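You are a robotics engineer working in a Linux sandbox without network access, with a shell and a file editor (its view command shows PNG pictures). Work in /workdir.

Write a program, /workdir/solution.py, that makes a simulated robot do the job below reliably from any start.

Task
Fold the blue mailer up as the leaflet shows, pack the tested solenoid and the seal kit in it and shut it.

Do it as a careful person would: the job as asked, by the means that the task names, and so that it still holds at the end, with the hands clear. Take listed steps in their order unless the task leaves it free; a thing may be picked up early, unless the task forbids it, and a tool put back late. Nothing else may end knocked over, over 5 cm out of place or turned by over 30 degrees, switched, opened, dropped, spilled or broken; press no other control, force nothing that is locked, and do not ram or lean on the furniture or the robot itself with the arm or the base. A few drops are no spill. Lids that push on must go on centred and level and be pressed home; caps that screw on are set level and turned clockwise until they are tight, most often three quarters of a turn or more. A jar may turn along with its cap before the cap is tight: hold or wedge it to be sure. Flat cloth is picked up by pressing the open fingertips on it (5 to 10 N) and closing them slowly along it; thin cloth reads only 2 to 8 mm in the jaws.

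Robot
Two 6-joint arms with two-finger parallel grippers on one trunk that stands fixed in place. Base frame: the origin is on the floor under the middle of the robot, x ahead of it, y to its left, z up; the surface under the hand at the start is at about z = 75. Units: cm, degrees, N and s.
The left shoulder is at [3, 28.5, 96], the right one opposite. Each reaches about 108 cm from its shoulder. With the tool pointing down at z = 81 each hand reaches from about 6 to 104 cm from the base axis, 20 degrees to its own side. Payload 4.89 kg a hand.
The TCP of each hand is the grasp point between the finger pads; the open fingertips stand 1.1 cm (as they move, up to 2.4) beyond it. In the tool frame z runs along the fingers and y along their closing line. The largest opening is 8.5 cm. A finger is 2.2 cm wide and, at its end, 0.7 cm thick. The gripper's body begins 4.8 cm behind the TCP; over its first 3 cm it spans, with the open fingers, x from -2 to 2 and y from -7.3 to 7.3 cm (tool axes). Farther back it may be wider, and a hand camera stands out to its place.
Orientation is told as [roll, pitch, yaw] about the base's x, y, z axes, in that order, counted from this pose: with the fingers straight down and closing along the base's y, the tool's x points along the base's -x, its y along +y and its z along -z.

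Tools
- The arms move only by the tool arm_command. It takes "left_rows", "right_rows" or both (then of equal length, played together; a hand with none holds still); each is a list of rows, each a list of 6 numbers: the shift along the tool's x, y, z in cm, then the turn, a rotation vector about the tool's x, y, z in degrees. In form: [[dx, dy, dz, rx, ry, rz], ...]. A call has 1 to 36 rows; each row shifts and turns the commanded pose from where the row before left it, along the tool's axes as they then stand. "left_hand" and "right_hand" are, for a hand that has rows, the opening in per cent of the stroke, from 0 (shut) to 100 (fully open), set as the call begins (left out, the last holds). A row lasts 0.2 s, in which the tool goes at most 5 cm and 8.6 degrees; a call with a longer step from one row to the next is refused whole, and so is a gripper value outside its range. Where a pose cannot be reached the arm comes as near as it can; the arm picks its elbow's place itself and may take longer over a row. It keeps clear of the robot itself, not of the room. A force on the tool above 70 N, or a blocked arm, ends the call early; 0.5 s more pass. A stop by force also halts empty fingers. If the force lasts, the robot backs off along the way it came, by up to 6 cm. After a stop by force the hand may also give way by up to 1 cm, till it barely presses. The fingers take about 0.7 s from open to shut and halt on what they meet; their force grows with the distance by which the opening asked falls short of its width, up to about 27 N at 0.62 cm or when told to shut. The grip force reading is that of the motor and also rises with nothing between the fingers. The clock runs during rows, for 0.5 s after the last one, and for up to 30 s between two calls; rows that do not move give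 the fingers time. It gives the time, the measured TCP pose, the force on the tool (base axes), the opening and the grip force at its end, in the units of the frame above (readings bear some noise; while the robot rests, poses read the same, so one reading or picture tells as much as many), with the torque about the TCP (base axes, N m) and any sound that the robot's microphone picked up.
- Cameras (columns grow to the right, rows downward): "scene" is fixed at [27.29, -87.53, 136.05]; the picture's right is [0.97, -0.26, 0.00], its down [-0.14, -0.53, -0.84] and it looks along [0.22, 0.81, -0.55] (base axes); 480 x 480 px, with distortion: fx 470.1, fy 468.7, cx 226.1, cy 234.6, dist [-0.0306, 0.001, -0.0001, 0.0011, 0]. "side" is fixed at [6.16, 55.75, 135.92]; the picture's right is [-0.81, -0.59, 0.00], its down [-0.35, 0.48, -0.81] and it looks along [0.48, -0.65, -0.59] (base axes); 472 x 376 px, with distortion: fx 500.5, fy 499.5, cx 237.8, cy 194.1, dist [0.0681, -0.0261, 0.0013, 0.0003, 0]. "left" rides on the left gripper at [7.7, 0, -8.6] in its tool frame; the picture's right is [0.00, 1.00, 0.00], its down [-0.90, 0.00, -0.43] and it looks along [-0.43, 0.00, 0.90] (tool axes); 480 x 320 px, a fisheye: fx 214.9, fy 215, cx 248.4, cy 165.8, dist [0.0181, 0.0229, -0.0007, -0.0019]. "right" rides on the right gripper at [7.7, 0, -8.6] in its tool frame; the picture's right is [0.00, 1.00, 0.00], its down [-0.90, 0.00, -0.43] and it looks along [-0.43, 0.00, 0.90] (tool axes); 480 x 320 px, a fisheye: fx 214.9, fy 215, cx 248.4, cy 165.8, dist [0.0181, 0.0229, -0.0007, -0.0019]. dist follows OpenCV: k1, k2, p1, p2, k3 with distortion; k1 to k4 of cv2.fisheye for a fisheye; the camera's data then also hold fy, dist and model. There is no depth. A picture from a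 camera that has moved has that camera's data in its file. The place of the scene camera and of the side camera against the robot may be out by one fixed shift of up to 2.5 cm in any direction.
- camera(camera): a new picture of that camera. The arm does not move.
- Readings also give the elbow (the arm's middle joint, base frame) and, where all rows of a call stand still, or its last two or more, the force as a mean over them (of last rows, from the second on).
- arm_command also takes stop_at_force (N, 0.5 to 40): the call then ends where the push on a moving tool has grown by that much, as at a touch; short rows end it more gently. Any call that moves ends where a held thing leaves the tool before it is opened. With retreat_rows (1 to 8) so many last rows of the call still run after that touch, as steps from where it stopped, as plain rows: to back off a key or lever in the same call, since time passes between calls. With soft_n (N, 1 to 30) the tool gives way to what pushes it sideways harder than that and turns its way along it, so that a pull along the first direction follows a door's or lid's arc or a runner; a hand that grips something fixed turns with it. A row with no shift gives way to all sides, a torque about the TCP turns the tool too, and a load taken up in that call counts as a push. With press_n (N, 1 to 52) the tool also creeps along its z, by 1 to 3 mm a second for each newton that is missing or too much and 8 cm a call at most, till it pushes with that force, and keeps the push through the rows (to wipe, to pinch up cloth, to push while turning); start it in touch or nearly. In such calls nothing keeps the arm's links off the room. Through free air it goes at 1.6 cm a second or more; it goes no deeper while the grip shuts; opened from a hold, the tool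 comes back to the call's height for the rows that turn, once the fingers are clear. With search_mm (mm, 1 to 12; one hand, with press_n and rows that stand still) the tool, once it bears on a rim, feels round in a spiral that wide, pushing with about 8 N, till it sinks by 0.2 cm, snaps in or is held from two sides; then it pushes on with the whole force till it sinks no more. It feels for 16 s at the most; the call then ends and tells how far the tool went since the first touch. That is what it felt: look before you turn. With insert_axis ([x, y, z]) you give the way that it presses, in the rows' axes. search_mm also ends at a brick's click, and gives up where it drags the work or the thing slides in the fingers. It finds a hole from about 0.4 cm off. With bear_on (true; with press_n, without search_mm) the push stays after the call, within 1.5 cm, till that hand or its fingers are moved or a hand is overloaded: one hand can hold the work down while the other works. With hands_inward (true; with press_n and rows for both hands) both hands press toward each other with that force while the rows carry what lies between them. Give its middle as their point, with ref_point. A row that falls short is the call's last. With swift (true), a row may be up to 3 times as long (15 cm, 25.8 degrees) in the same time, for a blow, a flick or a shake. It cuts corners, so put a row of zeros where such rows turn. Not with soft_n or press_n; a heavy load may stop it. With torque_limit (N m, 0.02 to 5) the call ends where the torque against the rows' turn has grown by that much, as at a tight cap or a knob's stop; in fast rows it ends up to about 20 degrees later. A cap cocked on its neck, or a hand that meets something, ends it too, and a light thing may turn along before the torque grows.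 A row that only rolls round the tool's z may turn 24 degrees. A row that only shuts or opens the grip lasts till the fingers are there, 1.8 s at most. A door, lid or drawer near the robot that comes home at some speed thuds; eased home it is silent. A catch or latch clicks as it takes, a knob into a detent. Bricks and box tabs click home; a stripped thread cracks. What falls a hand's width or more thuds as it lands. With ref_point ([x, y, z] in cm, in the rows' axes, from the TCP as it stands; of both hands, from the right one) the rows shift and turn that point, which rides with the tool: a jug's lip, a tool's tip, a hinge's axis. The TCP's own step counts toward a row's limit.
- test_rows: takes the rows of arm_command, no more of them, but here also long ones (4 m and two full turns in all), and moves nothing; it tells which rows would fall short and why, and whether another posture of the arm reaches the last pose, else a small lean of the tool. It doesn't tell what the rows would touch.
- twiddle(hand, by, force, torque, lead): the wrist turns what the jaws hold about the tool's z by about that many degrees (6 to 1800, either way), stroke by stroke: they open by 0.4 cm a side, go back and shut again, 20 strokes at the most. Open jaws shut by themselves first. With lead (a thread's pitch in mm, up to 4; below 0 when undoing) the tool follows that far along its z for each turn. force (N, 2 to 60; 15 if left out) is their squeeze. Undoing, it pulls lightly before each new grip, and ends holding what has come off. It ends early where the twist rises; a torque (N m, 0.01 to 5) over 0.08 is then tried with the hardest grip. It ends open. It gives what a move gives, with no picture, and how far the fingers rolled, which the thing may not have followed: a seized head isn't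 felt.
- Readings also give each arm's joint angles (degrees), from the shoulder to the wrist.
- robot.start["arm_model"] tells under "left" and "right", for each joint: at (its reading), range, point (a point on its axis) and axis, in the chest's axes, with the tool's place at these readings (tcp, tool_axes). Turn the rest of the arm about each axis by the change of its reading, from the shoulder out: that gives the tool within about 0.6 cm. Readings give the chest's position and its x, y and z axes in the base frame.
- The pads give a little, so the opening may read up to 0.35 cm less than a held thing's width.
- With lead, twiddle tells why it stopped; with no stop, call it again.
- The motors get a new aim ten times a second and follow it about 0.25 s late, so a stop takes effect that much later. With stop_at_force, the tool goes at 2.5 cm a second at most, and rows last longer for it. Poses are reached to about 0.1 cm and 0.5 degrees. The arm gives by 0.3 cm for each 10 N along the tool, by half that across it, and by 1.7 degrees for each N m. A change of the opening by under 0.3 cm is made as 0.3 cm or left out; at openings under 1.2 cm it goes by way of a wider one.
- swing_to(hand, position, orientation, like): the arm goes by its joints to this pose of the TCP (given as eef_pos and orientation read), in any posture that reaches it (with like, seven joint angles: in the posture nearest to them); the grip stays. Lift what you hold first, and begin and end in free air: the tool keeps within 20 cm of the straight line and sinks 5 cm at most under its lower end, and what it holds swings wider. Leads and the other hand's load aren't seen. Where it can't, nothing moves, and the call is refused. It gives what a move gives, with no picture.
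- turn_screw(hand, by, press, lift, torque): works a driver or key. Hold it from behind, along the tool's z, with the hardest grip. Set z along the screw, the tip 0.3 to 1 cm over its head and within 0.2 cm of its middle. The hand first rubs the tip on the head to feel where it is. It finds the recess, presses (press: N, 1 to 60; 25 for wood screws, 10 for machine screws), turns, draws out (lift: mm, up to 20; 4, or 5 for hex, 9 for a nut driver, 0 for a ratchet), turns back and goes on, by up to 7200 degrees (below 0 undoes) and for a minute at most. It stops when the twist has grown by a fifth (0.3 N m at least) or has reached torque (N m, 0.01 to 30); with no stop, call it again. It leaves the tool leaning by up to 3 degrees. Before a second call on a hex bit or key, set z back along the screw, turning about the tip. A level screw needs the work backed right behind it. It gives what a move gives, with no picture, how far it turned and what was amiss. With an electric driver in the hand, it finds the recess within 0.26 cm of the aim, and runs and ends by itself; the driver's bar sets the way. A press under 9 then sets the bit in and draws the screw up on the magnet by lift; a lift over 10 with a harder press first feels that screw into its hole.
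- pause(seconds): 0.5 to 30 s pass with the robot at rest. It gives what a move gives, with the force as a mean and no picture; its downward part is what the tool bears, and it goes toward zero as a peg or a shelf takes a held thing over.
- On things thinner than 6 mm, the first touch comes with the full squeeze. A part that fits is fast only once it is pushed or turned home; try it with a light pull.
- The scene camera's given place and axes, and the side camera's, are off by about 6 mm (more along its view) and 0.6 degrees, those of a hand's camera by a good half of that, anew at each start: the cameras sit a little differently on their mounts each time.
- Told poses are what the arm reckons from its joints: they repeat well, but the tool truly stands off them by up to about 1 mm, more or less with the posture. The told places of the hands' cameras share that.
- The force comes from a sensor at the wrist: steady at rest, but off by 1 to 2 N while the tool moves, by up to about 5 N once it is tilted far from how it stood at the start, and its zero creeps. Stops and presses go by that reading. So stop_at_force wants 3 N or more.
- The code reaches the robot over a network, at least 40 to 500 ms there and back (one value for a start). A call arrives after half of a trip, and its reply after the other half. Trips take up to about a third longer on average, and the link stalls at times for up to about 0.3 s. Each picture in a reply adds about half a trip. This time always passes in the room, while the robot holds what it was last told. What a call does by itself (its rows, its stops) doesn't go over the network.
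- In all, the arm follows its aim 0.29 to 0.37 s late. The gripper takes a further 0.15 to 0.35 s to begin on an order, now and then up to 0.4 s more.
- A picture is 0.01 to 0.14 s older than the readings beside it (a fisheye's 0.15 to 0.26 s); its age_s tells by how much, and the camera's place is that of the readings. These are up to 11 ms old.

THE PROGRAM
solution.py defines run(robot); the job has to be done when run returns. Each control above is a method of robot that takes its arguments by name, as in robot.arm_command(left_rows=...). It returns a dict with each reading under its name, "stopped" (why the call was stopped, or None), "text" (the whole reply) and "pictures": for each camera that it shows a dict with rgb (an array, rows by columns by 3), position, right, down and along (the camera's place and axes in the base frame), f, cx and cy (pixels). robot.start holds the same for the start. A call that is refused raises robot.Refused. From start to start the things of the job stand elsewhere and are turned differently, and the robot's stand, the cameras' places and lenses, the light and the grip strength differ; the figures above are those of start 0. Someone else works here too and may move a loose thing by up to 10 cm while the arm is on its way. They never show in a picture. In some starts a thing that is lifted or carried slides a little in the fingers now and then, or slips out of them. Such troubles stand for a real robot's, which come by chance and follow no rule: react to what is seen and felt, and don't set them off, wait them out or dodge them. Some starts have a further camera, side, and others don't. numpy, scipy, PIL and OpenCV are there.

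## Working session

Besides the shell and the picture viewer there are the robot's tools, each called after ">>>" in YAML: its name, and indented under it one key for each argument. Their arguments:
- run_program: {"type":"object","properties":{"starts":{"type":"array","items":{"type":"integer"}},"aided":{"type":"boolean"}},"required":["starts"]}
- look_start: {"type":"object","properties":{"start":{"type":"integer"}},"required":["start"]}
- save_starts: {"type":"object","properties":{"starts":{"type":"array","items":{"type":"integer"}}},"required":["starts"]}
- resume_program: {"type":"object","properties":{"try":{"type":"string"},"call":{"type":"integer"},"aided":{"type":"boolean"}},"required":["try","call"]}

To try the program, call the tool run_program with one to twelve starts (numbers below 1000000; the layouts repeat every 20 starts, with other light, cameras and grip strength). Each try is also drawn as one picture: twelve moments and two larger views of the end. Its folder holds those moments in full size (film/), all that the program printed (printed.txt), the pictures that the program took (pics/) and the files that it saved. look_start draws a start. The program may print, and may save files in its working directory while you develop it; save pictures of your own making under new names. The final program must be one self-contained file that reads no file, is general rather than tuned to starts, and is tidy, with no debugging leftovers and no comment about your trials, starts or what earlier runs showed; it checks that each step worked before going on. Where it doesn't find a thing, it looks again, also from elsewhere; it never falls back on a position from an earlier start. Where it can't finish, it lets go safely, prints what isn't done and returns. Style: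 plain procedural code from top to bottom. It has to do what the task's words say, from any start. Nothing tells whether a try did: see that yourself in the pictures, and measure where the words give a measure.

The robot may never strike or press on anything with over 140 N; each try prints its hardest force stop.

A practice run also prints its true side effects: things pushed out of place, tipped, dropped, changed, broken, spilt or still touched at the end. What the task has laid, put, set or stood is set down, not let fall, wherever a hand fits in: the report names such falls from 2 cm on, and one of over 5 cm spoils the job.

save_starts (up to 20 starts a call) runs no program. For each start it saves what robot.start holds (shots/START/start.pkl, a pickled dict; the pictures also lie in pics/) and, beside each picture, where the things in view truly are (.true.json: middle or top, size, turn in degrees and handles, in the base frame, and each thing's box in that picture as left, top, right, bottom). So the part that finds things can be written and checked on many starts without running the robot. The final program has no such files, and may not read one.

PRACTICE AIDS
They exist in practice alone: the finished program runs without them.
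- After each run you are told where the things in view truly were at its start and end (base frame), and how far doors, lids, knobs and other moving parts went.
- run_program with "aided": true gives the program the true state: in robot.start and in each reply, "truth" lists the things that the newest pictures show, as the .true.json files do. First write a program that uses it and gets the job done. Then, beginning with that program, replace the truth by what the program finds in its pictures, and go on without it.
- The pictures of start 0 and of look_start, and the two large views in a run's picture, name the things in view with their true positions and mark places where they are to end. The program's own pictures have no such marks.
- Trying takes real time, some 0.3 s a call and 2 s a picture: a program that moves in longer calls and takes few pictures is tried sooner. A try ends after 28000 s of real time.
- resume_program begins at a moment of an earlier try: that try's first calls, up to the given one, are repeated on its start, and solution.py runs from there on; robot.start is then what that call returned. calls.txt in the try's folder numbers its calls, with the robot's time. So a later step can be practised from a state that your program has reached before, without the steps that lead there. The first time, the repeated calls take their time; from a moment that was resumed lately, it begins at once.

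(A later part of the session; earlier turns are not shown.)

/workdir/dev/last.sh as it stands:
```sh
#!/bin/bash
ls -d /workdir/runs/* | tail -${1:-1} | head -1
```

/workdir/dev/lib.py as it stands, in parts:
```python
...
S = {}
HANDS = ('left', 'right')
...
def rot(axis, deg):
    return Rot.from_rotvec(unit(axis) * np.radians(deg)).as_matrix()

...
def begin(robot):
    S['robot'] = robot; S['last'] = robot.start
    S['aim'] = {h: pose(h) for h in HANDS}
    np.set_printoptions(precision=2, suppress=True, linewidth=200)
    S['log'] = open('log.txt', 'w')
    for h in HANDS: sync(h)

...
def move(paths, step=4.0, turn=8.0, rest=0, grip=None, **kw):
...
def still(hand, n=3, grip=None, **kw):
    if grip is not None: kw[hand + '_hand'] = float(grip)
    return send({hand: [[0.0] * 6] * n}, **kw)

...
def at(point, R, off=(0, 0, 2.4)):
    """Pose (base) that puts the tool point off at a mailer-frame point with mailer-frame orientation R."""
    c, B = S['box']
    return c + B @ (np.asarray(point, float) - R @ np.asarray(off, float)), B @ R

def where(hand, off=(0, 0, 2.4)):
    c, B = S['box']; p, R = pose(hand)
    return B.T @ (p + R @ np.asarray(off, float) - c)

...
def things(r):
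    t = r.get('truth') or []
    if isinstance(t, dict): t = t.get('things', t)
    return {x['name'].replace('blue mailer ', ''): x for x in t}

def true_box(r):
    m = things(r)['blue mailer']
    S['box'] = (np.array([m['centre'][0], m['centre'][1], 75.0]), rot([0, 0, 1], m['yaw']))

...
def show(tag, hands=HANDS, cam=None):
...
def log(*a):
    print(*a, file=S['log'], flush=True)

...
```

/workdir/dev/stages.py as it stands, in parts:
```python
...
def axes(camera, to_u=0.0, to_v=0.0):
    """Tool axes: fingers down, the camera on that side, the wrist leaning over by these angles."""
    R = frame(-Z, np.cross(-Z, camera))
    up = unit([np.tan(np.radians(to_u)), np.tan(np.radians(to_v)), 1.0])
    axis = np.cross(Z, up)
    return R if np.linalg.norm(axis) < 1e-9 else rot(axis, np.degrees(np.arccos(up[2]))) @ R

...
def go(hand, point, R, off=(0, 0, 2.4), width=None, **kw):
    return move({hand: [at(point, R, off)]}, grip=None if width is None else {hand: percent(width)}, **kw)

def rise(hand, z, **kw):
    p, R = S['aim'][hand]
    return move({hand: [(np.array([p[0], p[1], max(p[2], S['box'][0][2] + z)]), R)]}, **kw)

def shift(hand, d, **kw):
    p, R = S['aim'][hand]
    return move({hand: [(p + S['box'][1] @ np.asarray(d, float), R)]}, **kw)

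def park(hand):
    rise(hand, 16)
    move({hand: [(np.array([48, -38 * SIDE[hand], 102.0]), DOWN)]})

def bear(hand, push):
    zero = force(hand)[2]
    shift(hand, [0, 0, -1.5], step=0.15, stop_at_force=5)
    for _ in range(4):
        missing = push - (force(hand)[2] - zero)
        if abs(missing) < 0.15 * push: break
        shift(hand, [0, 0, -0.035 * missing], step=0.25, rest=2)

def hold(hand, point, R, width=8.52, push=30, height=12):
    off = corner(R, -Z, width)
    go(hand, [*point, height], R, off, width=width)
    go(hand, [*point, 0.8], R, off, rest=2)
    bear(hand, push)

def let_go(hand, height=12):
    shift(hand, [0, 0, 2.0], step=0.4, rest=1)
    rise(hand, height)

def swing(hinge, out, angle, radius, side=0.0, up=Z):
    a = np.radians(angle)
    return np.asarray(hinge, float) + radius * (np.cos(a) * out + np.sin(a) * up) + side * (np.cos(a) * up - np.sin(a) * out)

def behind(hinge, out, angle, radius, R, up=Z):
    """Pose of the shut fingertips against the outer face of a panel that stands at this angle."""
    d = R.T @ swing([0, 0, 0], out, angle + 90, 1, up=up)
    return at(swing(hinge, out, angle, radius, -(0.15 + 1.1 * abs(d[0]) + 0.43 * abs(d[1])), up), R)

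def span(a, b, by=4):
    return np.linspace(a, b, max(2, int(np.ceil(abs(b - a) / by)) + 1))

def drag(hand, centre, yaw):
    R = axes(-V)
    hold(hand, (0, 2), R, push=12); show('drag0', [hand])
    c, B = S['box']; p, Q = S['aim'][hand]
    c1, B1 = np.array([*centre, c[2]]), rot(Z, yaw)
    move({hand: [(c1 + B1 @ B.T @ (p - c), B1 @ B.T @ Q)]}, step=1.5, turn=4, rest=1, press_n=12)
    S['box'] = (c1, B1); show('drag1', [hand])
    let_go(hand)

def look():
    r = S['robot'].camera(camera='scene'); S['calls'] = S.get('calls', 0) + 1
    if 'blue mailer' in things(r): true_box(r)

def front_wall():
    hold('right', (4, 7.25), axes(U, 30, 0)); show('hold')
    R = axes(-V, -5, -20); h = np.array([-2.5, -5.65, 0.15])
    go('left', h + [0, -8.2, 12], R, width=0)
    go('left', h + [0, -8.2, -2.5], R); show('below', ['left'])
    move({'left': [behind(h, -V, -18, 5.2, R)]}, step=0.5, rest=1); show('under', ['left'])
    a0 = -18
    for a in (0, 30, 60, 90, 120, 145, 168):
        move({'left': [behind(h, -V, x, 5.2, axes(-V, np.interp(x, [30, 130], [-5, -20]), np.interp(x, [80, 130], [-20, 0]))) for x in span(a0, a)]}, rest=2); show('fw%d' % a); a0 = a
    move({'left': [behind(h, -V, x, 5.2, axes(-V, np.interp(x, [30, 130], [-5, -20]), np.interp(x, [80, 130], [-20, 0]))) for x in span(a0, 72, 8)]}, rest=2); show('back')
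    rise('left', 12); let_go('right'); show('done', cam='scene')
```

>>> run_program:
  starts: [2]
  aided: true

```text
start 2: the program ran to its end; ended at 75 s after 41 calls; force stops 2, the hardest at 83 N; side effects: none; picture: runs/018_start2/film.png
truly, at the start (base frame, cm): blue mailer middle [42.0, 6.9, 75.1], turned -91.0 degrees; tested solenoid middle [53.3, 23.4, 76.2], turned -97.0 degrees; blue mailer inside top [42.4, 6.9, 75.3], turned -91.0 degrees; seal kit middle [46.3, -26.9, 75.9], turned 48.0 degrees; red spool middle [43.5, -40.1, 77.6], turned -90.0 degrees; blue mailer left inner wall middle [42.5, 26.6, 75.1], turned to 0.0 degrees (shut 90.0, open 0.0); blue mailer left lid wing middle [59.9, 17.1, 75.1], turned to 0.0 degrees (shut 90.0, open 0.0); blue mailer left back ear middle [51.1, 18.2, 75.1], turned to 0.0 degrees (shut 90.0, open 0.0); blue mailer left wall top middle [42.4, 23.1, 75.1], turned to 0.0 degrees (shut 90.0, open 0.0); gold spool middle [43.5, -44.7, 77.5], turned -90.0 degrees; blue mailer right lid wing middle [59.5, -4.1, 75.1], turned to 0.0 degrees (shut 90.0, open 0.0); blue mailer left outer wall middle [42.3, 19.5, 75.1], turned to -0.0 degrees (shut 90.0, open 0.0); blue mailer right inner wall middle [41.6, -12.8, 75.1], turned to 0.0 degrees (shut 90.0, open 0.0); blue mailer right back ear middle [50.6, -4.8, 75.1], turned to 0.0 degrees (shut 90.0, open 0.0); black spool middle [43.5, -49.3, 77.4], turned -90.0 degrees; blue spring middle [36.0, -40.1, 76.7], turned -90.0 degrees
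truly, at the end (base frame, cm): blue mailer middle [37.2, 1.5, 75.1], turned -97.0 degrees; tested solenoid middle [53.3, 23.4, 76.2], turned -97.0 degrees; blue mailer inside top [37.6, 1.5, 75.3], turned -97.0 degrees; seal kit middle [46.3, -26.9, 75.9], turned 48.0 degrees; blue mailer front wall middle [30.7, 2.3, 78.2], turned to 74.1 degrees (shut 90.0, open 0.0); blue mailer back wall middle [46.0, 0.5, 75.2], turned to 0.0 degrees (shut 90.0, open 0.0); blue mailer left front ear middle [32.0, 13.7, 78.1], turned to -1.2 degrees (shut 90.0, open 0.0); blue mailer right back ear middle [44.6, -10.9, 75.2], turned to 0.5 degrees (shut 90.0, open 0.0); blue mailer right outer wall middle [35.7, -11.0, 75.2], turned to 0.1 degrees (shut 90.0, open 0.0); blue mailer left outer wall middle [38.6, 14.1, 75.2], turned to 0.1 degrees (shut 90.0, open 0.0); blue mailer right front ear middle [29.3, -9.1, 78.1], turned to -1.2 degrees (shut 90.0, open 0.0); blue mailer lid middle [54.7, -0.5, 75.2], turned to -0.0 degrees (shut 90.0, open 0.0); blue mailer right wall top middle [35.3, -14.5, 75.2], turned to -0.0 degrees (shut 90.0, open 0.0); blue mailer right lid wing middle [53.5, -11.0, 75.2], turned to 0.2 degrees (shut 90.0, open 0.0); blue mailer left wall top middle [39.0, 17.6, 75.2], turned to -0.1 degrees (shut 90.0, open 0.0); blue mailer left back ear middle [47.2, 12.0, 75.2], turned to 0.3 degrees (shut 90.0, open 0.0)
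truly, parts that move: blue mailer left inner wall turns from 90 (shut) to 0 (open) degrees: 0 at the start, 0 to 0 on the way, 0 at the end; blue mailer left lid wing turns from 90 (shut) to 0 (open) degrees: 0 at the start, 0 to 0.4 on the way, 0.4 at the end; blue mailer left back ear turns from 90 (shut) to 0 (open) degrees: 0 at the start, 0 to 0.3 on the way, 0.3 at the end; blue mailer left wall top turns from 90 (shut) to 0 (open) degrees: 0 at the start, -0.1 to 0 on the way, -0.1 at the end; blue mailer right lid wing turns from 90 (shut) to 0 (open) degrees: 0 at the start, 0 to 0.2 on the way, 0.2 at the end; blue mailer left outer wall turns from 90 (shut) to 0 (open) degrees: -0 at the start, -0 to 0.5 on the way, 0.1 at the end; blue mailer right inner wall turns from 90 (shut) to 0 (open) degrees: 0 at the start, 0 to 0 on the way, -0 at the end; blue mailer right back ear turns from 90 (shut) to 0 (open) degrees: 0 at the start, 0 to 0.5 on the way, 0.5 at the end
```

```bash
cd /workdir && d=$(dev/last.sh); cat $d/log.txt | cut -c1-220
```

```text
#8 drag0 | r [-0.05  1.98 -0.99] F[ 0.3 -3.5 12. ] w8.55  ||   box [42.1, 6.9, 75.1] -91
#9 drag1 | r [-0.18  2.19 -1.16] F[-2.   3.2  9.7] w8.67  || LOW=0  box [35.5, 2.9, 75.1] -87
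#18 drag0 | r [-0.02  2.   -1.02] F[ 3.  -2.8 13.1] w8.55  ||   box [35.4, 2.9, 75.1] -87
#19 drag1 | r [-0.26  2.2  -1.08] F[-3.2  1.5 13.4] w8.64  ||   box [34.2, 1.3, 75.1] -87
#26 hold | l [-36.03  15.78  24.64] F[0.4 0.2 0.2] w8.53 | r [ 2.57  7.1  -0.35] F[ 0.6 -5.8 27.8] w8.55  ||   box [34.1, 1.2, 75.1] -87
   !!SHORT left [-0.  -0.   1.9] 0 [61.6, 22.5, 0.0, 143.9, 179.8, 105.8, 62.7]
#28 below | l [ -2.45 -13.88  -0.45] F[-0.9  0.6 -0.3] w0.0  ||   box [34.1, 1.2, 75.1] -87
#29 under | l [ -2.68 -11.07  -1.79] F[ -5.2 -16.8   0.9] w0.0  || LOW=0  box [35.6, 1.3, 75.1] -89
#30 fw0 | l [ -2.63 -11.01  -0.6 ] F[-3.3 -4.7 -2.4] w0.0 | r [ 2.65  7.63 -0.42] F[ 3.1  8.  21.8] w8.67  || BW=1 FW=9 LOW=0  box [35.6, 1.3, 75.2] -89 tilt 1
#31 fw30 | l [ -2.56 -10.74   1.64] F[-0.9 -2.6 -3.8] w0.0 | r [ 2.62  7.5  -0.34] F[ 2.1  5.5 25.7] w8.64  || BW=4 FW=18 LOW=0 ROW=1  box [35.6, 1.3, 75.6] -89 tilt 4
#32 fw60 | l [-2.53 -9.46  3.84] F[ 0.4 -2.7 -2.6] w0.0 | r [ 2.62  7.49 -0.36] F[ 2.5  4.8 25.8] w8.64  || BW=4 FW=41 LOW=0 ROW=1  box [35.6, 1.3, 75.5] -89 tilt 4
#33 fw90 | l [-2.5  -6.97  5.2 ] F[ 0.7 -2.8 -1.2] w0.0 | r [ 2.63  7.5  -0.4 ] F[ 2.3  3.7 23. ] w8.64  || BW=2 FW=71 LOW=0 ROW=1  box [35.6, 1.3, 75.3] -89 tilt 2
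#34 fw120 | l [-2.52 -4.08  5.2 ] F[ 0.7 -2.6  2.2] w0.0 | r [ 2.62  7.53 -0.45] F[ 1.7  4.6 21.4] w8.67  || FW=104 LOW=0 ROW=1  box [35.6, 1.3, 75.1] -89
#35 fw145 | l [-2.47 -2.2   4.17] F[  0.  -11.3  13.2] w0.0 | r [ 2.62  7.55 -0.46] F[ 2.1  6.1 20.6] w8.67  || FW=128  box [35.6, 1.3, 75.1] -89
#36 fw168 | l [-2.54 -1.87  4.15] F[-1.4 -2.7  5.4] w0.0 | r [ 2.64  7.84 -0.4 ] F[ 0.2 -1.5  5.7] w8.61 STOP stopped in row 7 (left hand): the force on the tool passed its limit a  || FW=128 RBE=0  box [35.9, 1.4, 75.1]
#37 back | l [-2.52 -1.32  3.5 ] F[ 0.4 -1.   4.5] w0.0 | r [ 2.69  8.12 -0.18] F[-0.8 -3.   4. ] w8.53 STOP stopped in row 3 (left hand): the force on the tool passed its limit a  || FW=136 LFE=-4 RBE=0 RFE=-4  box [36.
   !!SHORT right [ 1.  -0.1  1.1] 2 [20.2, 26.1, 0.0, 130.8, 167.8, 62.2, -70.8]
#40 done | l [-2.51 -1.31  9.67] F[0.2 0.2 0. ] w0.0 | r [2.67 8.11 9.89] F[ 0.7 -0.6  0.2] w8.53  || FW=74 LFE=-1 RBE=0 RFE=-1  box [37.2, 1.5, 75.1] -97
```

```bash
cd /workdir && cat > dev/x6.py <<'E'
def run(robot):
    begin(robot); true_box(robot.start)
    park('left')
    for push,w,cam in ((4,8.52,-V),(12,8.52,-V),(30,8.52,-V),(12,0,-V)):
        look()
        hold('right',(0,0),axes(cam),width=w,push=push); show('N%d w%d'%(push,w),['right'])
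        for d,st in (([0,-2,0],0.2),([0,-2,0],1.0),([0,4,0],0.2),([2,0,0],0.2),([-2,0,0],1.0)):
            shift('right',d,step=st); show(str(d)+str(st),['right'])
        p,R=S['aim']['right']
        move({'right':[(p,rot(Z,-20)@R)]},turn=2); show('turn',['right'])
        let_go('right',5)
E
cat dev/lib.py dev/stages.py dev/x6.py > solution.py
```

```text
(no output)
```

>>> run_program:
  starts: [14]
  aided: true

```text
start 14: the program ran to its end; ended at 111 s after 61 calls; force stops 1, the hardest at 70 N; side effects: none; picture: runs/019_start14/film.png
truly, at the start (base frame, cm): blue mailer middle [53.2, -4.6, 75.1], turned -94.0 degrees; tested solenoid middle [44.4, 29.2, 76.2], turned -102.0 degrees; blue mailer inside top [53.6, -4.6, 75.3], turned -94.0 degrees; seal kit middle [63.7, -27.4, 75.9], turned 180.0 degrees; red spool middle [53.5, -45.1, 77.6], turned -90.0 degrees; gold spool middle [53.5, -49.7, 77.5], turned -90.0 degrees; blue mailer left inner wall middle [54.5, 15.1, 75.1], turned to 0.0 degrees (shut 90.0, open 0.0); black spool middle [53.5, -54.3, 77.4], turned -90.0 degrees; blue mailer left wall top middle [54.3, 11.5, 75.1], turned to 0.0 degrees (shut 90.0, open 0.0); blue mailer left outer wall middle [54.0, 8.0, 75.1], turned to -0.0 degrees (shut 90.0, open 0.0); blue spring middle [46.0, -45.1, 76.7], turned -90.0 degrees; blue mailer left front ear middle [45.2, 7.4, 75.1], turned to -0.0 degrees (shut 90.0, open 0.0); blue mailer right inner wall middle [52.0, -24.3, 75.1], turned to 0.0 degrees (shut 90.0, open 0.0); blue mailer left back ear middle [62.7, 6.3, 75.1], turned to 0.0 degrees (shut 90.0, open 0.0); silver spool middle [53.5, -58.9, 77.3], turned -90.0 degrees; green spring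 middle [46.0, -49.7, 76.6], turned -90.0 degrees
truly, at the end (base frame, cm): blue mailer middle [54.8, -4.1, 75.1], turned -94.0 degrees; tested solenoid middle [44.4, 29.2, 76.2], turned -102.0 degrees; blue mailer inside top [55.2, -4.2, 75.3], turned -94.0 degrees; seal kit middle [63.7, -27.4, 75.9], turned 180.0 degrees; blue mailer front wall middle [45.9, -3.6, 75.2], turned to 0.3 degrees (shut 90.0, open 0.0); blue mailer back wall middle [63.7, -4.7, 75.1], turned to -0.0 degrees (shut 90.0, open 0.0); blue mailer right outer wall middle [53.9, -16.7, 75.2], turned to 0.1 degrees (shut 90.0, open 0.0); blue mailer left outer wall middle [55.6, 8.4, 75.2], turned to 0.0 degrees (shut 90.0, open 0.0); blue mailer right front ear middle [45.3, -15.0, 75.2], turned to 0.4 degrees (shut 90.0, open 0.0); blue mailer right back ear middle [62.8, -16.2, 75.2], turned to 0.4 degrees (shut 90.0, open 0.0); blue mailer left front ear middle [46.8, 7.9, 75.2], turned to 0.3 degrees (shut 90.0, open 0.0); blue mailer left back ear middle [64.3, 6.7, 75.2], turned to 0.3 degrees (shut 90.0, open 0.0); blue mailer right wall top middle [53.7, -20.3, 75.2], turned to -0.0 degrees (shut 90.0, open 0.0); blue mailer left wall top middle [55.9, 12.0, 75.2], turned to -0.0 degrees (shut 90.0, open 0.0); blue mailer lid middle [72.4, -5.3, 75.2], turned to 0.0 degrees (shut 90.0, open 0.0); blue mailer right inner wall middle [53.5, -23.8, 75.2], turned to -0.1 degrees (shut 90.0, open 0.0)
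truly, parts that move: blue mailer left inner wall turns from 90 (shut) to 0 (open) degrees: 0 at the start, 0 to 0 on the way, 0 at the end; blue mailer left wall top turns from 90 (shut) to 0 (open) degrees: 0 at the start, -0.1 to 0 on the way, -0 at the end; blue mailer left outer wall turns from 90 (shut) to 0 (open) degrees: -0 at the start, -0 to 0.3 on the way, 0 at the end; blue mailer left front ear turns from 90 (shut) to 0 (open) degrees: -0 at the start, -0 to 0.3 on the way, 0.3 at the end; blue mailer right inner wall turns from 90 (shut) to 0 (open) degrees: 0 at the start, -0.1 to 0 on the way, -0.1 at the end; blue mailer left back ear turns from 90 (shut) to 0 (open) degrees: 0 at the start, 0 to 0.3 on the way, 0.3 at the end; blue mailer right back ear turns from 90 (shut) to 0 (open) degrees: 0 at the start, 0 to 0.4 on the way, 0.4 at the end; blue mailer right wall top turns from 90 (shut) to 0 (open) degrees: 0 at the start, -0.1 to 0 on the way, -0 at the end
```

```bash
cd /workdir && d=$(dev/last.sh); cat $d/log.txt | cut -c1-220
```

```text
#10 N4 w8 | r [-0.02  0.03 -0.98] F[0.9 0.2 3. ] w8.53  ||   box [53.3, -4.6, 75.1] -94
#11 [0, -2, 0]0.2 | r [ 0.03 -1.94 -0.98] F[0.3 2.6 2.2] w8.53  ||   box [51.8, -4.5, 75.1] -94
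#12 [0, -2, 0]1.0 | r [-0.03 -3.84 -0.97] F[1.1 2.3 7.4] w8.55  ||   box [50.4, -4.4, 75.1] -94
#13 [0, 4, 0]0.2 | r [-0.06  0.   -1.  ] F[-0.3 -2.3  6.8] w8.55  ||   box [53.7, -4.5, 75.1] -94
#14 [2, 0, 0]0.2 | r [ 1.93  0.07 -0.97] F[-2.3  0.   5.5] w8.55  ||   box [53.7, -5.4, 75.1] -93
#15 [-2, 0, 0]1.0 | r [ 0.12  0.06 -1.  ] F[2.8 0.2 6. ] w8.61  ||   box [53.8, -4.7, 75.1] -94
#16 turn | r [-0.02  0.13 -0.99] F[0.4 2.2 5.3] w8.55  ||   box [53.8, -4.7, 75.1] -94
#24 N12 w8 | r [-0.04  0.06 -1.02] F[ 2.3 -2.3 12. ] w8.55  ||   box [53.8, -4.7, 75.1] -94
#25 [0, -2, 0]0.2 | r [-0.02 -1.74 -1.09] F[0.1 3.8 7.5] w8.63  ||   box [52.1, -4.5, 75.1] -94
#26 [0, -2, 0]1.0 | r [-0.02 -3.77 -1.17] F[0.1 3.8 8.2] w8.68  ||   box [50.4, -4.4, 75.1] -94
#27 [0, 4, 0]0.2 | r [-0.02 -0.01 -1.28] F[ 0.5 -2.6  6.4] w8.71  ||   box [53.8, -4.5, 75.1] -93
#28 [2, 0, 0]0.2 | r [ 1.84  0.11 -1.07] F[-3.3 -0.7  9.3] w8.63  ||   box [53.8, -5.0, 75.1] -93
#29 [-2, 0, 0]1.0 | r [ 0.17  0.05 -1.04] F[ 0.4 -0.2  4.1] w8.55 STOP stopped in row 2 (right hand): the held thing left the tool; the comma  ||   box [53.9, -4.3, 75.1] -93
#30 turn | r [ 0.19  0.04 -1.03] F[ 0.5 -0.3  4.6] w8.55  ||   box [53.9, -4.3, 75.1] -94
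#38 N30 w8 | r [-0.08  0.04 -1.05] F[ 4.9 -6.7 29.1] w8.55  ||   box [54.0, -4.3, 75.1] -94
#39 [0, -2, 0]0.2 | r [-0.1  -0.74 -1.07] F[ 0.4 -2.   4.8] w8.61 STOP stopped in row 8 (right hand): the force on the tool passed its limit   || ROW=0  box [53.2, -4.2, 75.1] -94
#40 [0, -2, 0]1.0 | r [-0.1  -2.62 -0.99] F[0.9 2.9 6.1] w8.55  ||   box [52.3, -4.1, 75.1] -94
#41 [0, 4, 0]0.2 | r [-0.09  1.22 -0.98] F[-0.2 -2.7  4.3] w8.53  ||   box [54.2, -4.1, 75.1] -94
#42 [2, 0, 0]0.2 | r [ 1.94  1.3  -0.97] F[-0.7  0.5  2.2] w8.53  ||   box [54.2, -5.2, 75.1] -94
#43 [-2, 0, 0]1.0 | r [ 0.    1.28 -1.01] F[ 2.3 -0.1  3.8] w8.55  ||   box [54.3, -4.5, 75.1] -94
#44 turn | r [-0.12  1.23 -1.  ] F[-0.4 -0.7  3.9] w8.55  ||   box [54.3, -4.5, 75.1] -94
#53 N12 w0 | r [-0.04 -0.01  0.31] F[ 2.2 -2.3 12.3] w0.0  ||   box [54.3, -4.5, 75.1] -94
#54 [0, -2, 0]0.2 | r [-0.01 -1.67  0.3 ] F[ 0.4  4.9 10.6] w0.0  ||   box [53.4, -4.4, 75.1] -94
#55 [0, -2, 0]1.0 | r [-0.08 -3.77  0.32] F[ 1.9  3.3 11.5] w0.0  ||   box [52.2, -4.2, 75.1] -94
#56 [0, 4, 0]0.2 | r [-0.02 -0.14  0.3 ] F[ 0.4 -6.5 14.7] w0.0  ||   box [54.6, -4.2, 75.1] -94
#57 [2, 0, 0]0.2 | r [1.78 0.1  0.29] F[-5.3  0.2 12.9] w0.0  ||   box [54.7, -5.1, 75.1] -93
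#58 [-2, 0, 0]1.0 | r [0.19 0.09 0.32] F[ 6.  -0.5 13.6] w0.0  ||   box [54.8, -4.1, 75.1] -94
#59 turn | r [0.05 0.13 0.29] F[ 1.1  0.7 13.5] w0.0  ||   box [54.8, -4.1, 75.1] -94
```

```bash
cd /workdir && python3 - <<'E'
s=open('dev/stages.py').read()
i=s.index('def drag('); j=s.index('def look(')
s=s[:i]+'''def wrap(a, period=360.0):
    return (a + period / 2) % period - period / 2

def heading(v):
    return np.degrees(np.arctan2(v[1], v[0]))

def steer(centre, yaw):
    c, B = S['box']
    turn = wrap(yaw - heading(B[:, 0]))
    options = []
    for su in (-1, 1):
        for sv in (-1, 1):
            a = wrap(heading(B @ [15.25 * su, 6.3 * sv, 0]) - 90)
            if abs(a) <= 92:
                b = np.clip(a + turn, -70, 70)
                options.append((round(abs(a + turn - b)), max(abs(a), abs(b)), su, sv, b - a))
    _, _, su, sv, turn = min(options)
    sign = {'left': 1, 'right': -1}
    spot = lambda h, out, z: at([sign[h] * su * (15.25 + out), sign[h] * sv * (6.3 + out), z], axes(sign[h] * su * U))
    move({h: [spot(h, 1.0, 10)] for h in HANDS}, grip={h: 0 for h in HANDS})
    move({h: [spot(h, 1.0, 0.6)] for h in HANDS}, rest=1)
    floor = {}
    for h in HANDS:
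        shift(h, [0, 0, -1.2], step=0.1, stop_at_force=4)
        floor[h] = where(h)[2] + 0.05
    move({h: [spot(h, 1.0, floor[h]), spot(h, 0, floor[h])] for h in HANDS}, step=0.4, rest=1); show('cornered')
    c1 = np.array([*centre, c[2]]); paths = {h: [] for h in HANDS}
    mid = np.array([0, 8.4, 0])
    for t in np.linspace(0, 1, 13)[1:]:
        Bt = rot(Z, turn * t) @ B
        S['box'] = ((c + B @ mid) * (1 - t) + (c1 + rot(Z, yaw) @ mid) * t - Bt @ mid, Bt)
        for h in HANDS: paths[h].append(spot(h, 0, floor[h]))
    move(paths, step=1.5, turn=4, rest=2); show('steered')
    move({h: [spot(h, 0.5, floor[h] + 0.1), spot(h, 0.5, 10)] for h in HANDS})

'''+s[j:]
i=s.index('def front_wall(')
s=s[:i]
open('dev/stages.py','w').write(s)
E
cat > dev/x5.py <<'E'
EDGE={53.2:35.3,42.0:25.3,42.8:30.3}
def meas(tag,h):
    still('left',4)
    F=S['box'][1].T@np.array(S['last']['left_mean force'])-S['zero']
    r=S['robot'].camera(camera='scene') if 'front wall' not in things(S['last']) else S['last']
    a=things(r)['front wall']['now']; n=swing([0,0,0],-V,a+90,1); e=swing([0,0,0],-V,a,1)
    m=np.array(S['last']['left_moment'])*100; m=S['box'][1].T@m-S['zm']
    tcp=where('left',(0,0,0))
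    M=np.cross(tcp-h,F)+m
    log(f'{tag} FW={a:.0f} Fn={-F@n:.1f} Fe={-F@e:.1f} M={M[0]:.0f}', things(r)['blue mailer']['centre'], things(r)['blue mailer']['tilt'])
def run(robot):
    begin(robot); true_box(robot.start)
    edge=EDGE[S['box'][0][0]]
    steer((edge+2.5+5.65,0),-90); look()
    hold('right', (8.5, 0), axes(-V), push=20); show('hold')
    R = axes(-V, -10, -20); h = np.array([-5.5, -5.65, 0.15])
    go('left', h + [0, -8.2, 12], R, width=0)
    go('left', h + [0, -8.2, -2.5], R); still('left',4); show('below', ['left'])
    S['zero']=S['box'][1].T@np.array(S['last']['left_mean force']); S['zm']=S['box'][1].T@np.array(S['last']['left_moment'])*100
    a0=-24
    for a in (-18,-10,0,10,25,45,70,95,120,145,160,172,160,145,130,115,100,80):
        move({'left': [behind(h, -V, x, 5.4, R) for x in span(a0, a)]}); meas(a,h); a0 = a
    rise('left',12); show('rest',cam='scene')
    R = axes(-V, -10, 0)
    for a in (75,60,45,30):
        go('left',h+[0,3,9],R); go('left',h+[0,3,5],R)
        move({'left':[behind(h,V,180-x,5.4,R) for x in span(115,a)]}); meas('un%d'%a,h)
        move({'left':[behind(h,V,180-x,5.4,R) for x in span(a,115)]}); meas('free',h)
        rise('left',9)
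E
cat dev/lib.py dev/stages.py dev/x5.py > solution.py
```

```text
(no output)
```

>>> run_program:
  starts: [14]
  aided: true

```text
start 14: the program ran to its end; ended at 148 s after 82 calls; force stops 1, the hardest at 76 N; side effects: post box is still touched; picture: runs/020_start14/film.png
truly, at the start (base frame, cm): blue mailer middle [53.2, -4.6, 75.1], turned -94.0 degrees; tested solenoid middle [44.4, 29.2, 76.2], turned -102.0 degrees; blue mailer inside top [53.6, -4.6, 75.3], turned -94.0 degrees; seal kit middle [63.7, -27.4, 75.9], turned 180.0 degrees; red spool middle [53.5, -45.1, 77.6], turned -90.0 degrees; gold spool middle [53.5, -49.7, 77.5], turned -90.0 degrees; blue mailer left inner wall middle [54.5, 15.1, 75.1], turned to 0.0 degrees (shut 90.0, open 0.0); black spool middle [53.5, -54.3, 77.4], turned -90.0 degrees; blue mailer left wall top middle [54.3, 11.5, 75.1], turned to 0.0 degrees (shut 90.0, open 0.0); blue mailer left outer wall middle [54.0, 8.0, 75.1], turned to -0.0 degrees (shut 90.0, open 0.0); blue spring middle [46.0, -45.1, 76.7], turned -90.0 degrees; blue mailer left front ear middle [45.2, 7.4, 75.1], turned to -0.0 degrees (shut 90.0, open 0.0); blue mailer right inner wall middle [52.0, -24.3, 75.1], turned to 0.0 degrees (shut 90.0, open 0.0); blue mailer left back ear middle [62.7, 6.3, 75.1], turned to 0.0 degrees (shut 90.0, open 0.0); silver spool middle [53.5, -58.9, 77.3], turned -90.0 degrees; green spring middle [46.0, -49.7, 76.6], turned -90.0 degrees
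truly, at the end (base frame, cm): blue mailer middle [44.5, 0.4, 75.1], turned -99.0 degrees; tested solenoid middle [44.4, 29.2, 76.2], turned -102.0 degrees; blue mailer inside top [44.9, 0.4, 75.3], turned -99.0 degrees; seal kit middle [63.7, -27.4, 75.9], turned 180.0 degrees; blue mailer right outer wall middle [42.5, -12.0, 75.2], turned to 0.1 degrees (shut 90.0, open 0.0); blue mailer right wall top middle [41.9, -15.6, 75.2], turned to 0.2 degrees (shut 90.0, open 0.0); blue mailer right back ear middle [51.3, -12.3, 75.2], turned to 0.6 degrees (shut 90.0, open 0.0); blue mailer front wall middle [37.1, 1.6, 77.8], turned to 54.7 degrees (shut 90.0, open 0.0); blue mailer right front ear middle [35.1, -9.7, 77.6], turned to -3.9 degrees (shut 90.0, open 0.0); blue mailer left front ear middle [38.8, 13.0, 77.6], turned to -3.9 degrees (shut 90.0, open 0.0); blue mailer right inner wall middle [41.3, -19.0, 75.2], turned to -0.0 degrees (shut 90.0, open 0.0); blue mailer back wall middle [53.3, -1.0, 75.2], turned to 0.0 degrees (shut 90.0, open 0.0); blue mailer left outer wall middle [46.5, 12.9, 75.2], turned to 0.7 degrees (shut 90.0, open 0.0); blue mailer left wall top middle [47.1, 16.4, 75.2], turned to -0.1 degrees (shut 90.0, open 0.0); blue mailer right lid wing middle [60.2, -12.9, 75.2], turned to 0.5 degrees (shut 90.0, open 0.0); blue mailer left back ear middle [55.0, 10.4, 75.2], turned to 0.4 degrees (shut 90.0, open 0.0)
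truly, parts that move: blue mailer left inner wall turns from 90 (shut) to 0 (open) degrees: 0 at the start, -0.1 to 0 on the way, -0.1 at the end; blue mailer left wall top turns from 90 (shut) to 0 (open) degrees: 0 at the start, -0.1 to 0 on the way, -0.1 at the end; blue mailer left outer wall turns from 90 (shut) to 0 (open) degrees: -0 at the start, -0 to 0.8 on the way, 0.7 at the end; blue mailer left front ear turns from 90 (shut) to 0 (open) degrees: -0 at the start, -19.3 to 0.1 on the way, -3.9 at the end; blue mailer right inner wall turns from 90 (shut) to 0 (open) degrees: 0 at the start, 0 to 0 on the way, -0 at the end; blue mailer left back ear turns from 90 (shut) to 0 (open) degrees: 0 at the start, 0 to 0.4 on the way, 0.4 at the end; blue mailer right back ear turns from 90 (shut) to 0 (open) degrees: 0 at the start, 0 to 0.7 on the way, 0.6 at the end; blue mailer right wall top turns from 90 (shut) to 0 (open) degrees: 0 at the start, 0 to 0.3 on the way, 0.2 at the end
```

```bash
cd /workdir && d=$(dev/last.sh); cat $d/log.txt | cut -c1-220
```

```text
#5 cornered | l [-15.32  -6.37   0.01] F[-2.5 -1.4 -0.2] w0.0 | r [15.3   6.4   0.04] F[ 2.5  1.9 -0.2] w0.0  ||   box [53.2, -4.6, 75.2] -94
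#6 steered | l [-15.33  -6.3   -0.02] F[-3.  -1.1  0.5] w0.0 | r [15.36  6.31  0.03] F[4.  2.5 0.4] w0.0  ||   box [43.5, 0.0, 75.2] -90
#13 hold | l [-15.71  -6.81  10.  ] F[-0.2 -0.3  0. ] w0.0 | r [ 8.49  0.03 -1.03] F[ 3.1 -4.  18.8] w8.55  ||   box [43.4, 0.0, 75.1] -90
#16 below | l [ -5.52 -13.99  -2.35] F[ 0.1 -0.4  0.9] w0.0  ||   box [43.5, 0.0, 75.1] -90
-18 FW=6 Fn=2.3 Fe=-2.6 M=17 [44.6, -0.2, 75.1] 0
-10 FW=8 Fn=1.8 Fe=-1.1 M=11 [44.6, -0.2, 75.1] 0
0 FW=10 Fn=1.4 Fe=-1.3 M=5 [44.6, -0.2, 75.1] 0
10 FW=12 Fn=1.0 Fe=-2.1 M=3 [44.6, -0.2, 75.2] 0
25 FW=20 Fn=1.5 Fe=-2.4 M=10 [44.6, -0.2, 75.3] 1
45 FW=35 Fn=4.2 Fe=0.5 M=23 [44.6, -0.2, 75.2] 0
70 FW=55 Fn=3.1 Fe=1.3 M=16 [44.6, -0.2, 75.1] 0
95 FW=78 Fn=3.3 Fe=-0.9 M=24 [44.6, -0.2, 75.1] 0
120 FW=103 Fn=3.6 Fe=-1.1 M=33 [44.6, -0.2, 75.1] 0
145 FW=123 Fn=23.9 Fe=-8.8 M=170 [44.8, -0.2, 75.1] 0
   !!SHORT left [-0.8 -0.1  1.9] 2 [31.4, 20.9, 0.0, 136.6, 180.7, 92.0, 30.4]
160 FW=129 Fn=53.0 Fe=-18.5 M=378 [44.8, -0.2, 75.1] 0
172 FW=131 Fn=2.4 Fe=0.8 M=26 [44.9, -0.2, 75.1] 0
160 FW=144 Fn=11.5 Fe=-5.7 M=89 [44.7, -0.2, 75.1] 0
145 FW=129 Fn=1.8 Fe=1.2 M=19 [44.6, -0.2, 75.1] 0
130 FW=112 Fn=0.6 Fe=0.9 M=2 [44.6, -0.2, 75.1] 0
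115 FW=96 Fn=0.4 Fe=0.5 M=2 [44.6, -0.2, 75.1] 0
100 FW=82 Fn=-0.1 Fe=0.3 M=-3 [44.6, -0.2, 75.1] 0
80 FW=82 Fn=-0.0 Fe=-0.1 M=-1 [44.6, -0.2, 75.1] 0
#53 rest | l [-5.49 -7.84  9.81] F[-0.5 -0.2  0.3] w0.0 | r [ 8.56  0.82 -1.03] F[0.8 1.6 3.6] w8.55  || FW=82 LFE=-6 RBE=1 RFE=-6 RLW=1  box [44.6, -0.2, 75.1] -99
un75 FW=58 Fn=0.4 Fe=0.6 M=4 [44.6, -0.2, 75.1] 0
free FW=66 Fn=0.4 Fe=0.3 M=6 [44.6, -0.2, 75.1] 0
un60 FW=54 Fn=-0.1 Fe=0.5 M=-8 [44.6, -0.2, 75.1] 0
   !!SHORT left [ 0.4 -0.6  1.8] 2 [25.7, 15.2, 0.0, 126.4, 147.9, 80.0, 26.3]
free FW=107 Fn=3.9 Fe=-36.3 M=86 [44.6, -0.1, 75.1] 0
   !!SHORT left [-0.5  0.5 -1.7] 2 [26.3, 12.6, 0.0, 125.5, 140.6, 82.2, 26.7]
un45 FW=44 Fn=-0.5 Fe=-0.0 M=1 [44.5, 0.0, 75.1] 0
   !!SHORT left [ 0.5 -0.7  1.8] 2 [25.4, 15.2, 0.0, 126.0, 146.8, 79.4, 25.6]
free FW=104 Fn=4.2 Fe=-39.9 M=97 [44.6, 0.0, 75.1] 0
   !!SHORT left [-0.5  0.6 -1.8] 2 [26.3, 12.5, 0.0, 126.2, 142.1, 82.3, 26.4]
un30 FW=31 Fn=-0.5 Fe=0.2 M=0 [44.5, 0.4, 75.1] 0
free FW=55 Fn=0.7 Fe=-0.0 M=10 [44.5, 0.4, 75.1] 0
```

```bash
cd /workdir && cat >> dev/stages.py <<'E'
def pry(hand, edge, out, camera, push, height):
    """Raise a flat panel's edge by friction: the side of the fingertips presses on it and goes up."""
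    R = axes(camera)
    spot = np.array([*edge, 0.0]) + out * 1.9
    go(hand, spot + Z * 10, R, width=0)
    go(hand, spot + Z * 0.6, R, rest=1)
    shift(hand, [0, 0, -1.2], step=0.1, stop_at_force=4)
    floor = where(hand)[2]
    go(hand, spot + Z * (floor + 0.08), R, rest=2)
    shift(hand, -out * 1.8, step=0.1, stop_at_force=4); show('edge', [hand])
    way = [float(x) for x in R.T @ -out]
    still(hand, 6, press_n=push, insert_axis=way); show('pressed', [hand])
    z = 0
    for h in height:
        shift(hand, [0, 0, h - z], step=0.15, press_n=push, insert_axis=way); z = h; show('h%.1f' % h, [hand])
E
cat > dev/x5.py <<'E'
EDGE={53.2:35.3,42.0:25.3,42.8:30.3}
def run(robot):
    begin(robot); true_box(robot.start)
    edge=EDGE[S['box'][0][0]]
    steer((edge+2.5+5.65,0),-90); look()
    hold('right', (2, 0), axes(-V), push=25); show('hold')
    pry('left',(-22.9,0),-U,-U,7,(1,2,3,4.5,6,7.5))
    shift('left',[-3,0,0]); rise('left',14); show('rel',cam='scene')
    let_go('right'); hold('right',(2,-2),axes(-V,0,-15),push=25)
    pry('left',(-2,28.95),V,-V,6,(1,2,3,4.5,6,7.5,9))
    shift('left',[0,3,0]); rise('left',14); show('rel',cam='scene')
E
cat dev/lib.py dev/stages.py dev/x5.py > solution.py
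```

```text
(no output)
```

>>> run_program:
  starts: [14]
  aided: true

```text
start 14: the program ran to its end; ended at 98 s after 50 calls; force stops 0; side effects: post box is still touched; picture: runs/021_start14/film.png
truly, at the start (base frame, cm): blue mailer middle [53.2, -4.6, 75.1], turned -94.0 degrees; tested solenoid middle [44.4, 29.2, 76.2], turned -102.0 degrees; blue mailer inside top [53.6, -4.6, 75.3], turned -94.0 degrees; seal kit middle [63.7, -27.4, 75.9], turned 180.0 degrees; red spool middle [53.5, -45.1, 77.6], turned -90.0 degrees; gold spool middle [53.5, -49.7, 77.5], turned -90.0 degrees; blue mailer left inner wall middle [54.5, 15.1, 75.1], turned to 0.0 degrees (shut 90.0, open 0.0); black spool middle [53.5, -54.3, 77.4], turned -90.0 degrees; blue mailer left wall top middle [54.3, 11.5, 75.1], turned to 0.0 degrees (shut 90.0, open 0.0); blue mailer left outer wall middle [54.0, 8.0, 75.1], turned to -0.0 degrees (shut 90.0, open 0.0); blue spring middle [46.0, -45.1, 76.7], turned -90.0 degrees; blue mailer left front ear middle [45.2, 7.4, 75.1], turned to -0.0 degrees (shut 90.0, open 0.0); blue mailer right inner wall middle [52.0, -24.3, 75.1], turned to 0.0 degrees (shut 90.0, open 0.0); blue mailer left back ear middle [62.7, 6.3, 75.1], turned to 0.0 degrees (shut 90.0, open 0.0); silver spool middle [53.5, -58.9, 77.3], turned -90.0 degrees; green spring middle [46.0, -49.7, 76.6], turned -90.0 degrees
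truly, at the end (base frame, cm): blue mailer middle [42.6, -1.9, 75.1], turned -89.0 degrees; tested solenoid middle [44.4, 29.2, 76.2], turned -102.0 degrees; blue mailer inside top [43.0, -1.9, 75.3], turned -89.0 degrees; seal kit middle [63.7, -27.4, 75.9], turned 180.0 degrees; blue mailer front wall middle [33.8, -2.0, 75.2], turned to 0.0 degrees (shut 90.0, open 0.0); blue mailer back wall middle [51.6, -1.8, 75.1], turned to -0.0 degrees (shut 90.0, open 0.0); blue mailer right outer wall middle [42.8, -14.5, 75.1], turned to -0.0 degrees (shut 90.0, open 0.0); blue mailer left outer wall middle [42.5, 10.7, 75.1], turned to -0.0 degrees (shut 90.0, open 0.0); blue mailer right front ear middle [34.0, -13.5, 75.2], turned to 0.0 degrees (shut 90.0, open 0.0); blue mailer left front ear middle [33.7, 9.5, 75.2], turned to 0.1 degrees (shut 90.0, open 0.0); blue mailer tuck flap middle [68.7, -1.6, 75.2], turned to -0.0 degrees (shut 90.0, open 0.0); blue mailer right back ear middle [51.5, -13.3, 75.2], turned to 0.0 degrees (shut 90.0, open 0.0); blue mailer left back ear middle [51.3, 9.7, 75.2], turned to 0.0 degrees (shut 90.0, open 0.0); blue mailer lid middle [60.3, -1.7, 75.2], turned to 0.2 degrees (shut 90.0, open 0.0); blue mailer right wall top middle [42.8, -18.1, 75.2], turned to 0.0 degrees (shut 90.0, open 0.0); blue mailer left wall top middle [42.5, 14.3, 75.2], turned to 0.7 degrees (shut 90.0, open 0.0)
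truly, parts that move: blue mailer left inner wall turns from 90 (shut) to 0 (open) degrees: 0 at the start, 0 to 2.7 on the way, 0.9 at the end; blue mailer left wall top turns from 90 (shut) to 0 (open) degrees: 0 at the start, 0 to 3 on the way, 0.7 at the end; blue mailer left outer wall turns from 90 (shut) to 0 (open) degrees: -0 at the start, -0 to 4.8 on the way, -0 at the end; blue mailer left front ear turns from 90 (shut) to 0 (open) degrees: -0 at the start, -0 to 0.1 on the way, 0.1 at the end; blue mailer right inner wall turns from 90 (shut) to 0 (open) degrees: 0 at the start, 0 to 0 on the way, 0 at the end; blue mailer left back ear turns from 90 (shut) to 0 (open) degrees: 0 at the start, 0 to 0 on the way, 0 at the end; blue mailer right back ear turns from 90 (shut) to 0 (open) degrees: 0 at the start, 0 to 0 on the way, 0 at the end; blue mailer right wall top turns from 90 (shut) to 0 (open) degrees: 0 at the start, 0 to 0 on the way, 0 at the end
```

```bash
cd /workdir && d=$(dev/last.sh); cat $d/log.txt | cut -c1-220
```

```text
#5 cornered | l [-15.31  -6.4    0.01] F[-1.6 -0.6 -0.4] w0.0 | r [15.29  6.37  0.03] F[ 1.9  1.2 -0.2] w0.0  ||   box [53.2, -4.6, 75.2] -94
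#6 steered | l [-15.32  -6.38  -0.02] F[-2.9 -0.8  0.1] w0.0 | r [15.33  6.28  0.03] F[3.6 2.3 0.5] w0.0  ||   box [43.4, 0.0, 75.1] -90
#12 hold | l [-15.74  -6.79  10.02] F[-0.6  0.   0.1] w0.0 | r [ 1.96 -0.01 -1.05] F[ 3.8 -4.3 21.2] w8.55  ||   box [43.4, 0.0, 75.1] -90
#17 edge | l [-23.08   0.04   0.06] F[-2.4 -0.4  0.7] w0.0  ||   box [43.5, -0.8, 75.1] -90
#18 pressed | l [-22.73   0.03   0.06] F[-1.8  0.3  0.3] w0.0  ||   box [43.5, -1.2, 75.1] -90
#19 h1.0 | l [-22.26   0.06   1.03] F[-1.5  0.1  0. ] w0.0  || LIW=1 LOW=3 LWT=1  box [43.6, -1.6, 75.1] -90
#20 h2.0 | l [-21.88   0.04   2.  ] F[-2.   0.1 -0.3] w0.0  || LIW=3 LOW=5 LWT=3  box [43.6, -1.9, 75.1] -90
#21 h3.0 | l [-20.95   0.03   3.  ] F[0.6 0.2 0.3] w0.0  || LIW=1 LWT=1  box [43.6, -1.9, 75.1] -89
#22 h4.5 | l [-19.34   0.02   4.5 ] F[ 0.5 -0.3 -0.2] w0.0  || LIW=1 LWT=1  box [43.6, -1.9, 75.1] -89
#23 h6.0 | l [-17.66   0.06   6.  ] F[-0.3 -0.1 -0.1] w0.0  || LIW=1 LWT=1  box [43.6, -1.9, 75.1] -89
#24 h7.5 | l [-16.02   0.02   7.43] F[-0.2  0.1 -0.4] w0.0  || LIW=1 LWT=1  box [43.6, -1.9, 75.1] -89
#26 rel | l [-18.99  -0.07  11.62] F[ 0.5 -0.1 -0.5] w0.0 | r [ 1.93 -0.03 -0.98] F[1.1 1.  2.4] w8.53  || LIW=1 LWT=1  box [43.6, -1.9, 75.1] -89
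#39 edge | l [-2.01 30.17  0.  ] F[-0.1  0.8  0.4] w0.0 STOP stopped in row 10 (left hand): the force on the tool changed by as muc  ||   box [43.5, -1.9, 75.1] -90
#40 pressed | l [-2.   29.56  0.01] F[-0.3  0.6 -0.5] w0.0  ||   box [42.9, -1.9, 75.1] -89
#41 h1.0 | l [-2.05 28.59  0.96] F[ 0.   0.  -0.2] w0.0  ||   box [42.6, -1.9, 75.1] -89
#42 h2.0 | l [-2.03 27.44  2.01] F[-0.  -0.7 -0.4] w0.0  ||   box [42.6, -1.9, 75.1] -89
#43 h3.0 | l [-1.98 26.25  2.97] F[ 0.4 -0.3 -0.1] w0.0  ||   box [42.6, -1.9, 75.1] -89
#44 h4.5 | l [-2.02 24.59  4.44] F[0.3 0.3 0.4] w0.0  ||   box [42.6, -1.9, 75.1] -89
#45 h6.0 | l [-2.   22.97  5.93] F[0.2 0.2 0.1] w0.0  ||   box [42.6, -1.9, 75.2] -89
#46 h7.5 | l [-2.08 21.42  7.4 ] F[ 0.3  0.2 -0.1] w0.0  ||   box [42.6, -1.9, 75.2] -89
#47 h9.0 | l [-2.03 19.74  8.96] F[-0.3 -0.4  0.1] w0.0  ||   box [42.6, -1.9, 75.2] -89
#49 rel | l [-2.07 22.8  11.57] F[ 0.2 -0.2 -0.2] w0.0 | r [ 1.87 -0.63 -0.63] F[0.3 0.5 0.9] w8.53  || LWT=1  box [42.6, -1.9, 75.2] -89
```

```bash
cd /workdir && python3 - <<'E'
s=open('dev/stages.py').read()
i=s.index('def bear('); j=s.index('def hold(')
s=s[:i]+'''def way(hand, direction):
    return [float(x) for x in S['aim'][hand][1].T @ S['box'][1] @ direction]

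def bear(hand, push):
    shift(hand, [0, 0, -1.5], step=0.15, stop_at_force=5)
    still(hand, 6, press_n=push, insert_axis=way(hand, -Z), bear_on=True)

'''+s[j:]
s=s.replace("""    way = [float(x) for x in R.T @ -out]
""","").replace("insert_axis=way)","insert_axis=way(hand, -out))")
open('dev/stages.py','w').write(s)
E
cat dev/lib.py dev/stages.py dev/x5.py > solution.py
```

```text
(no output)
```

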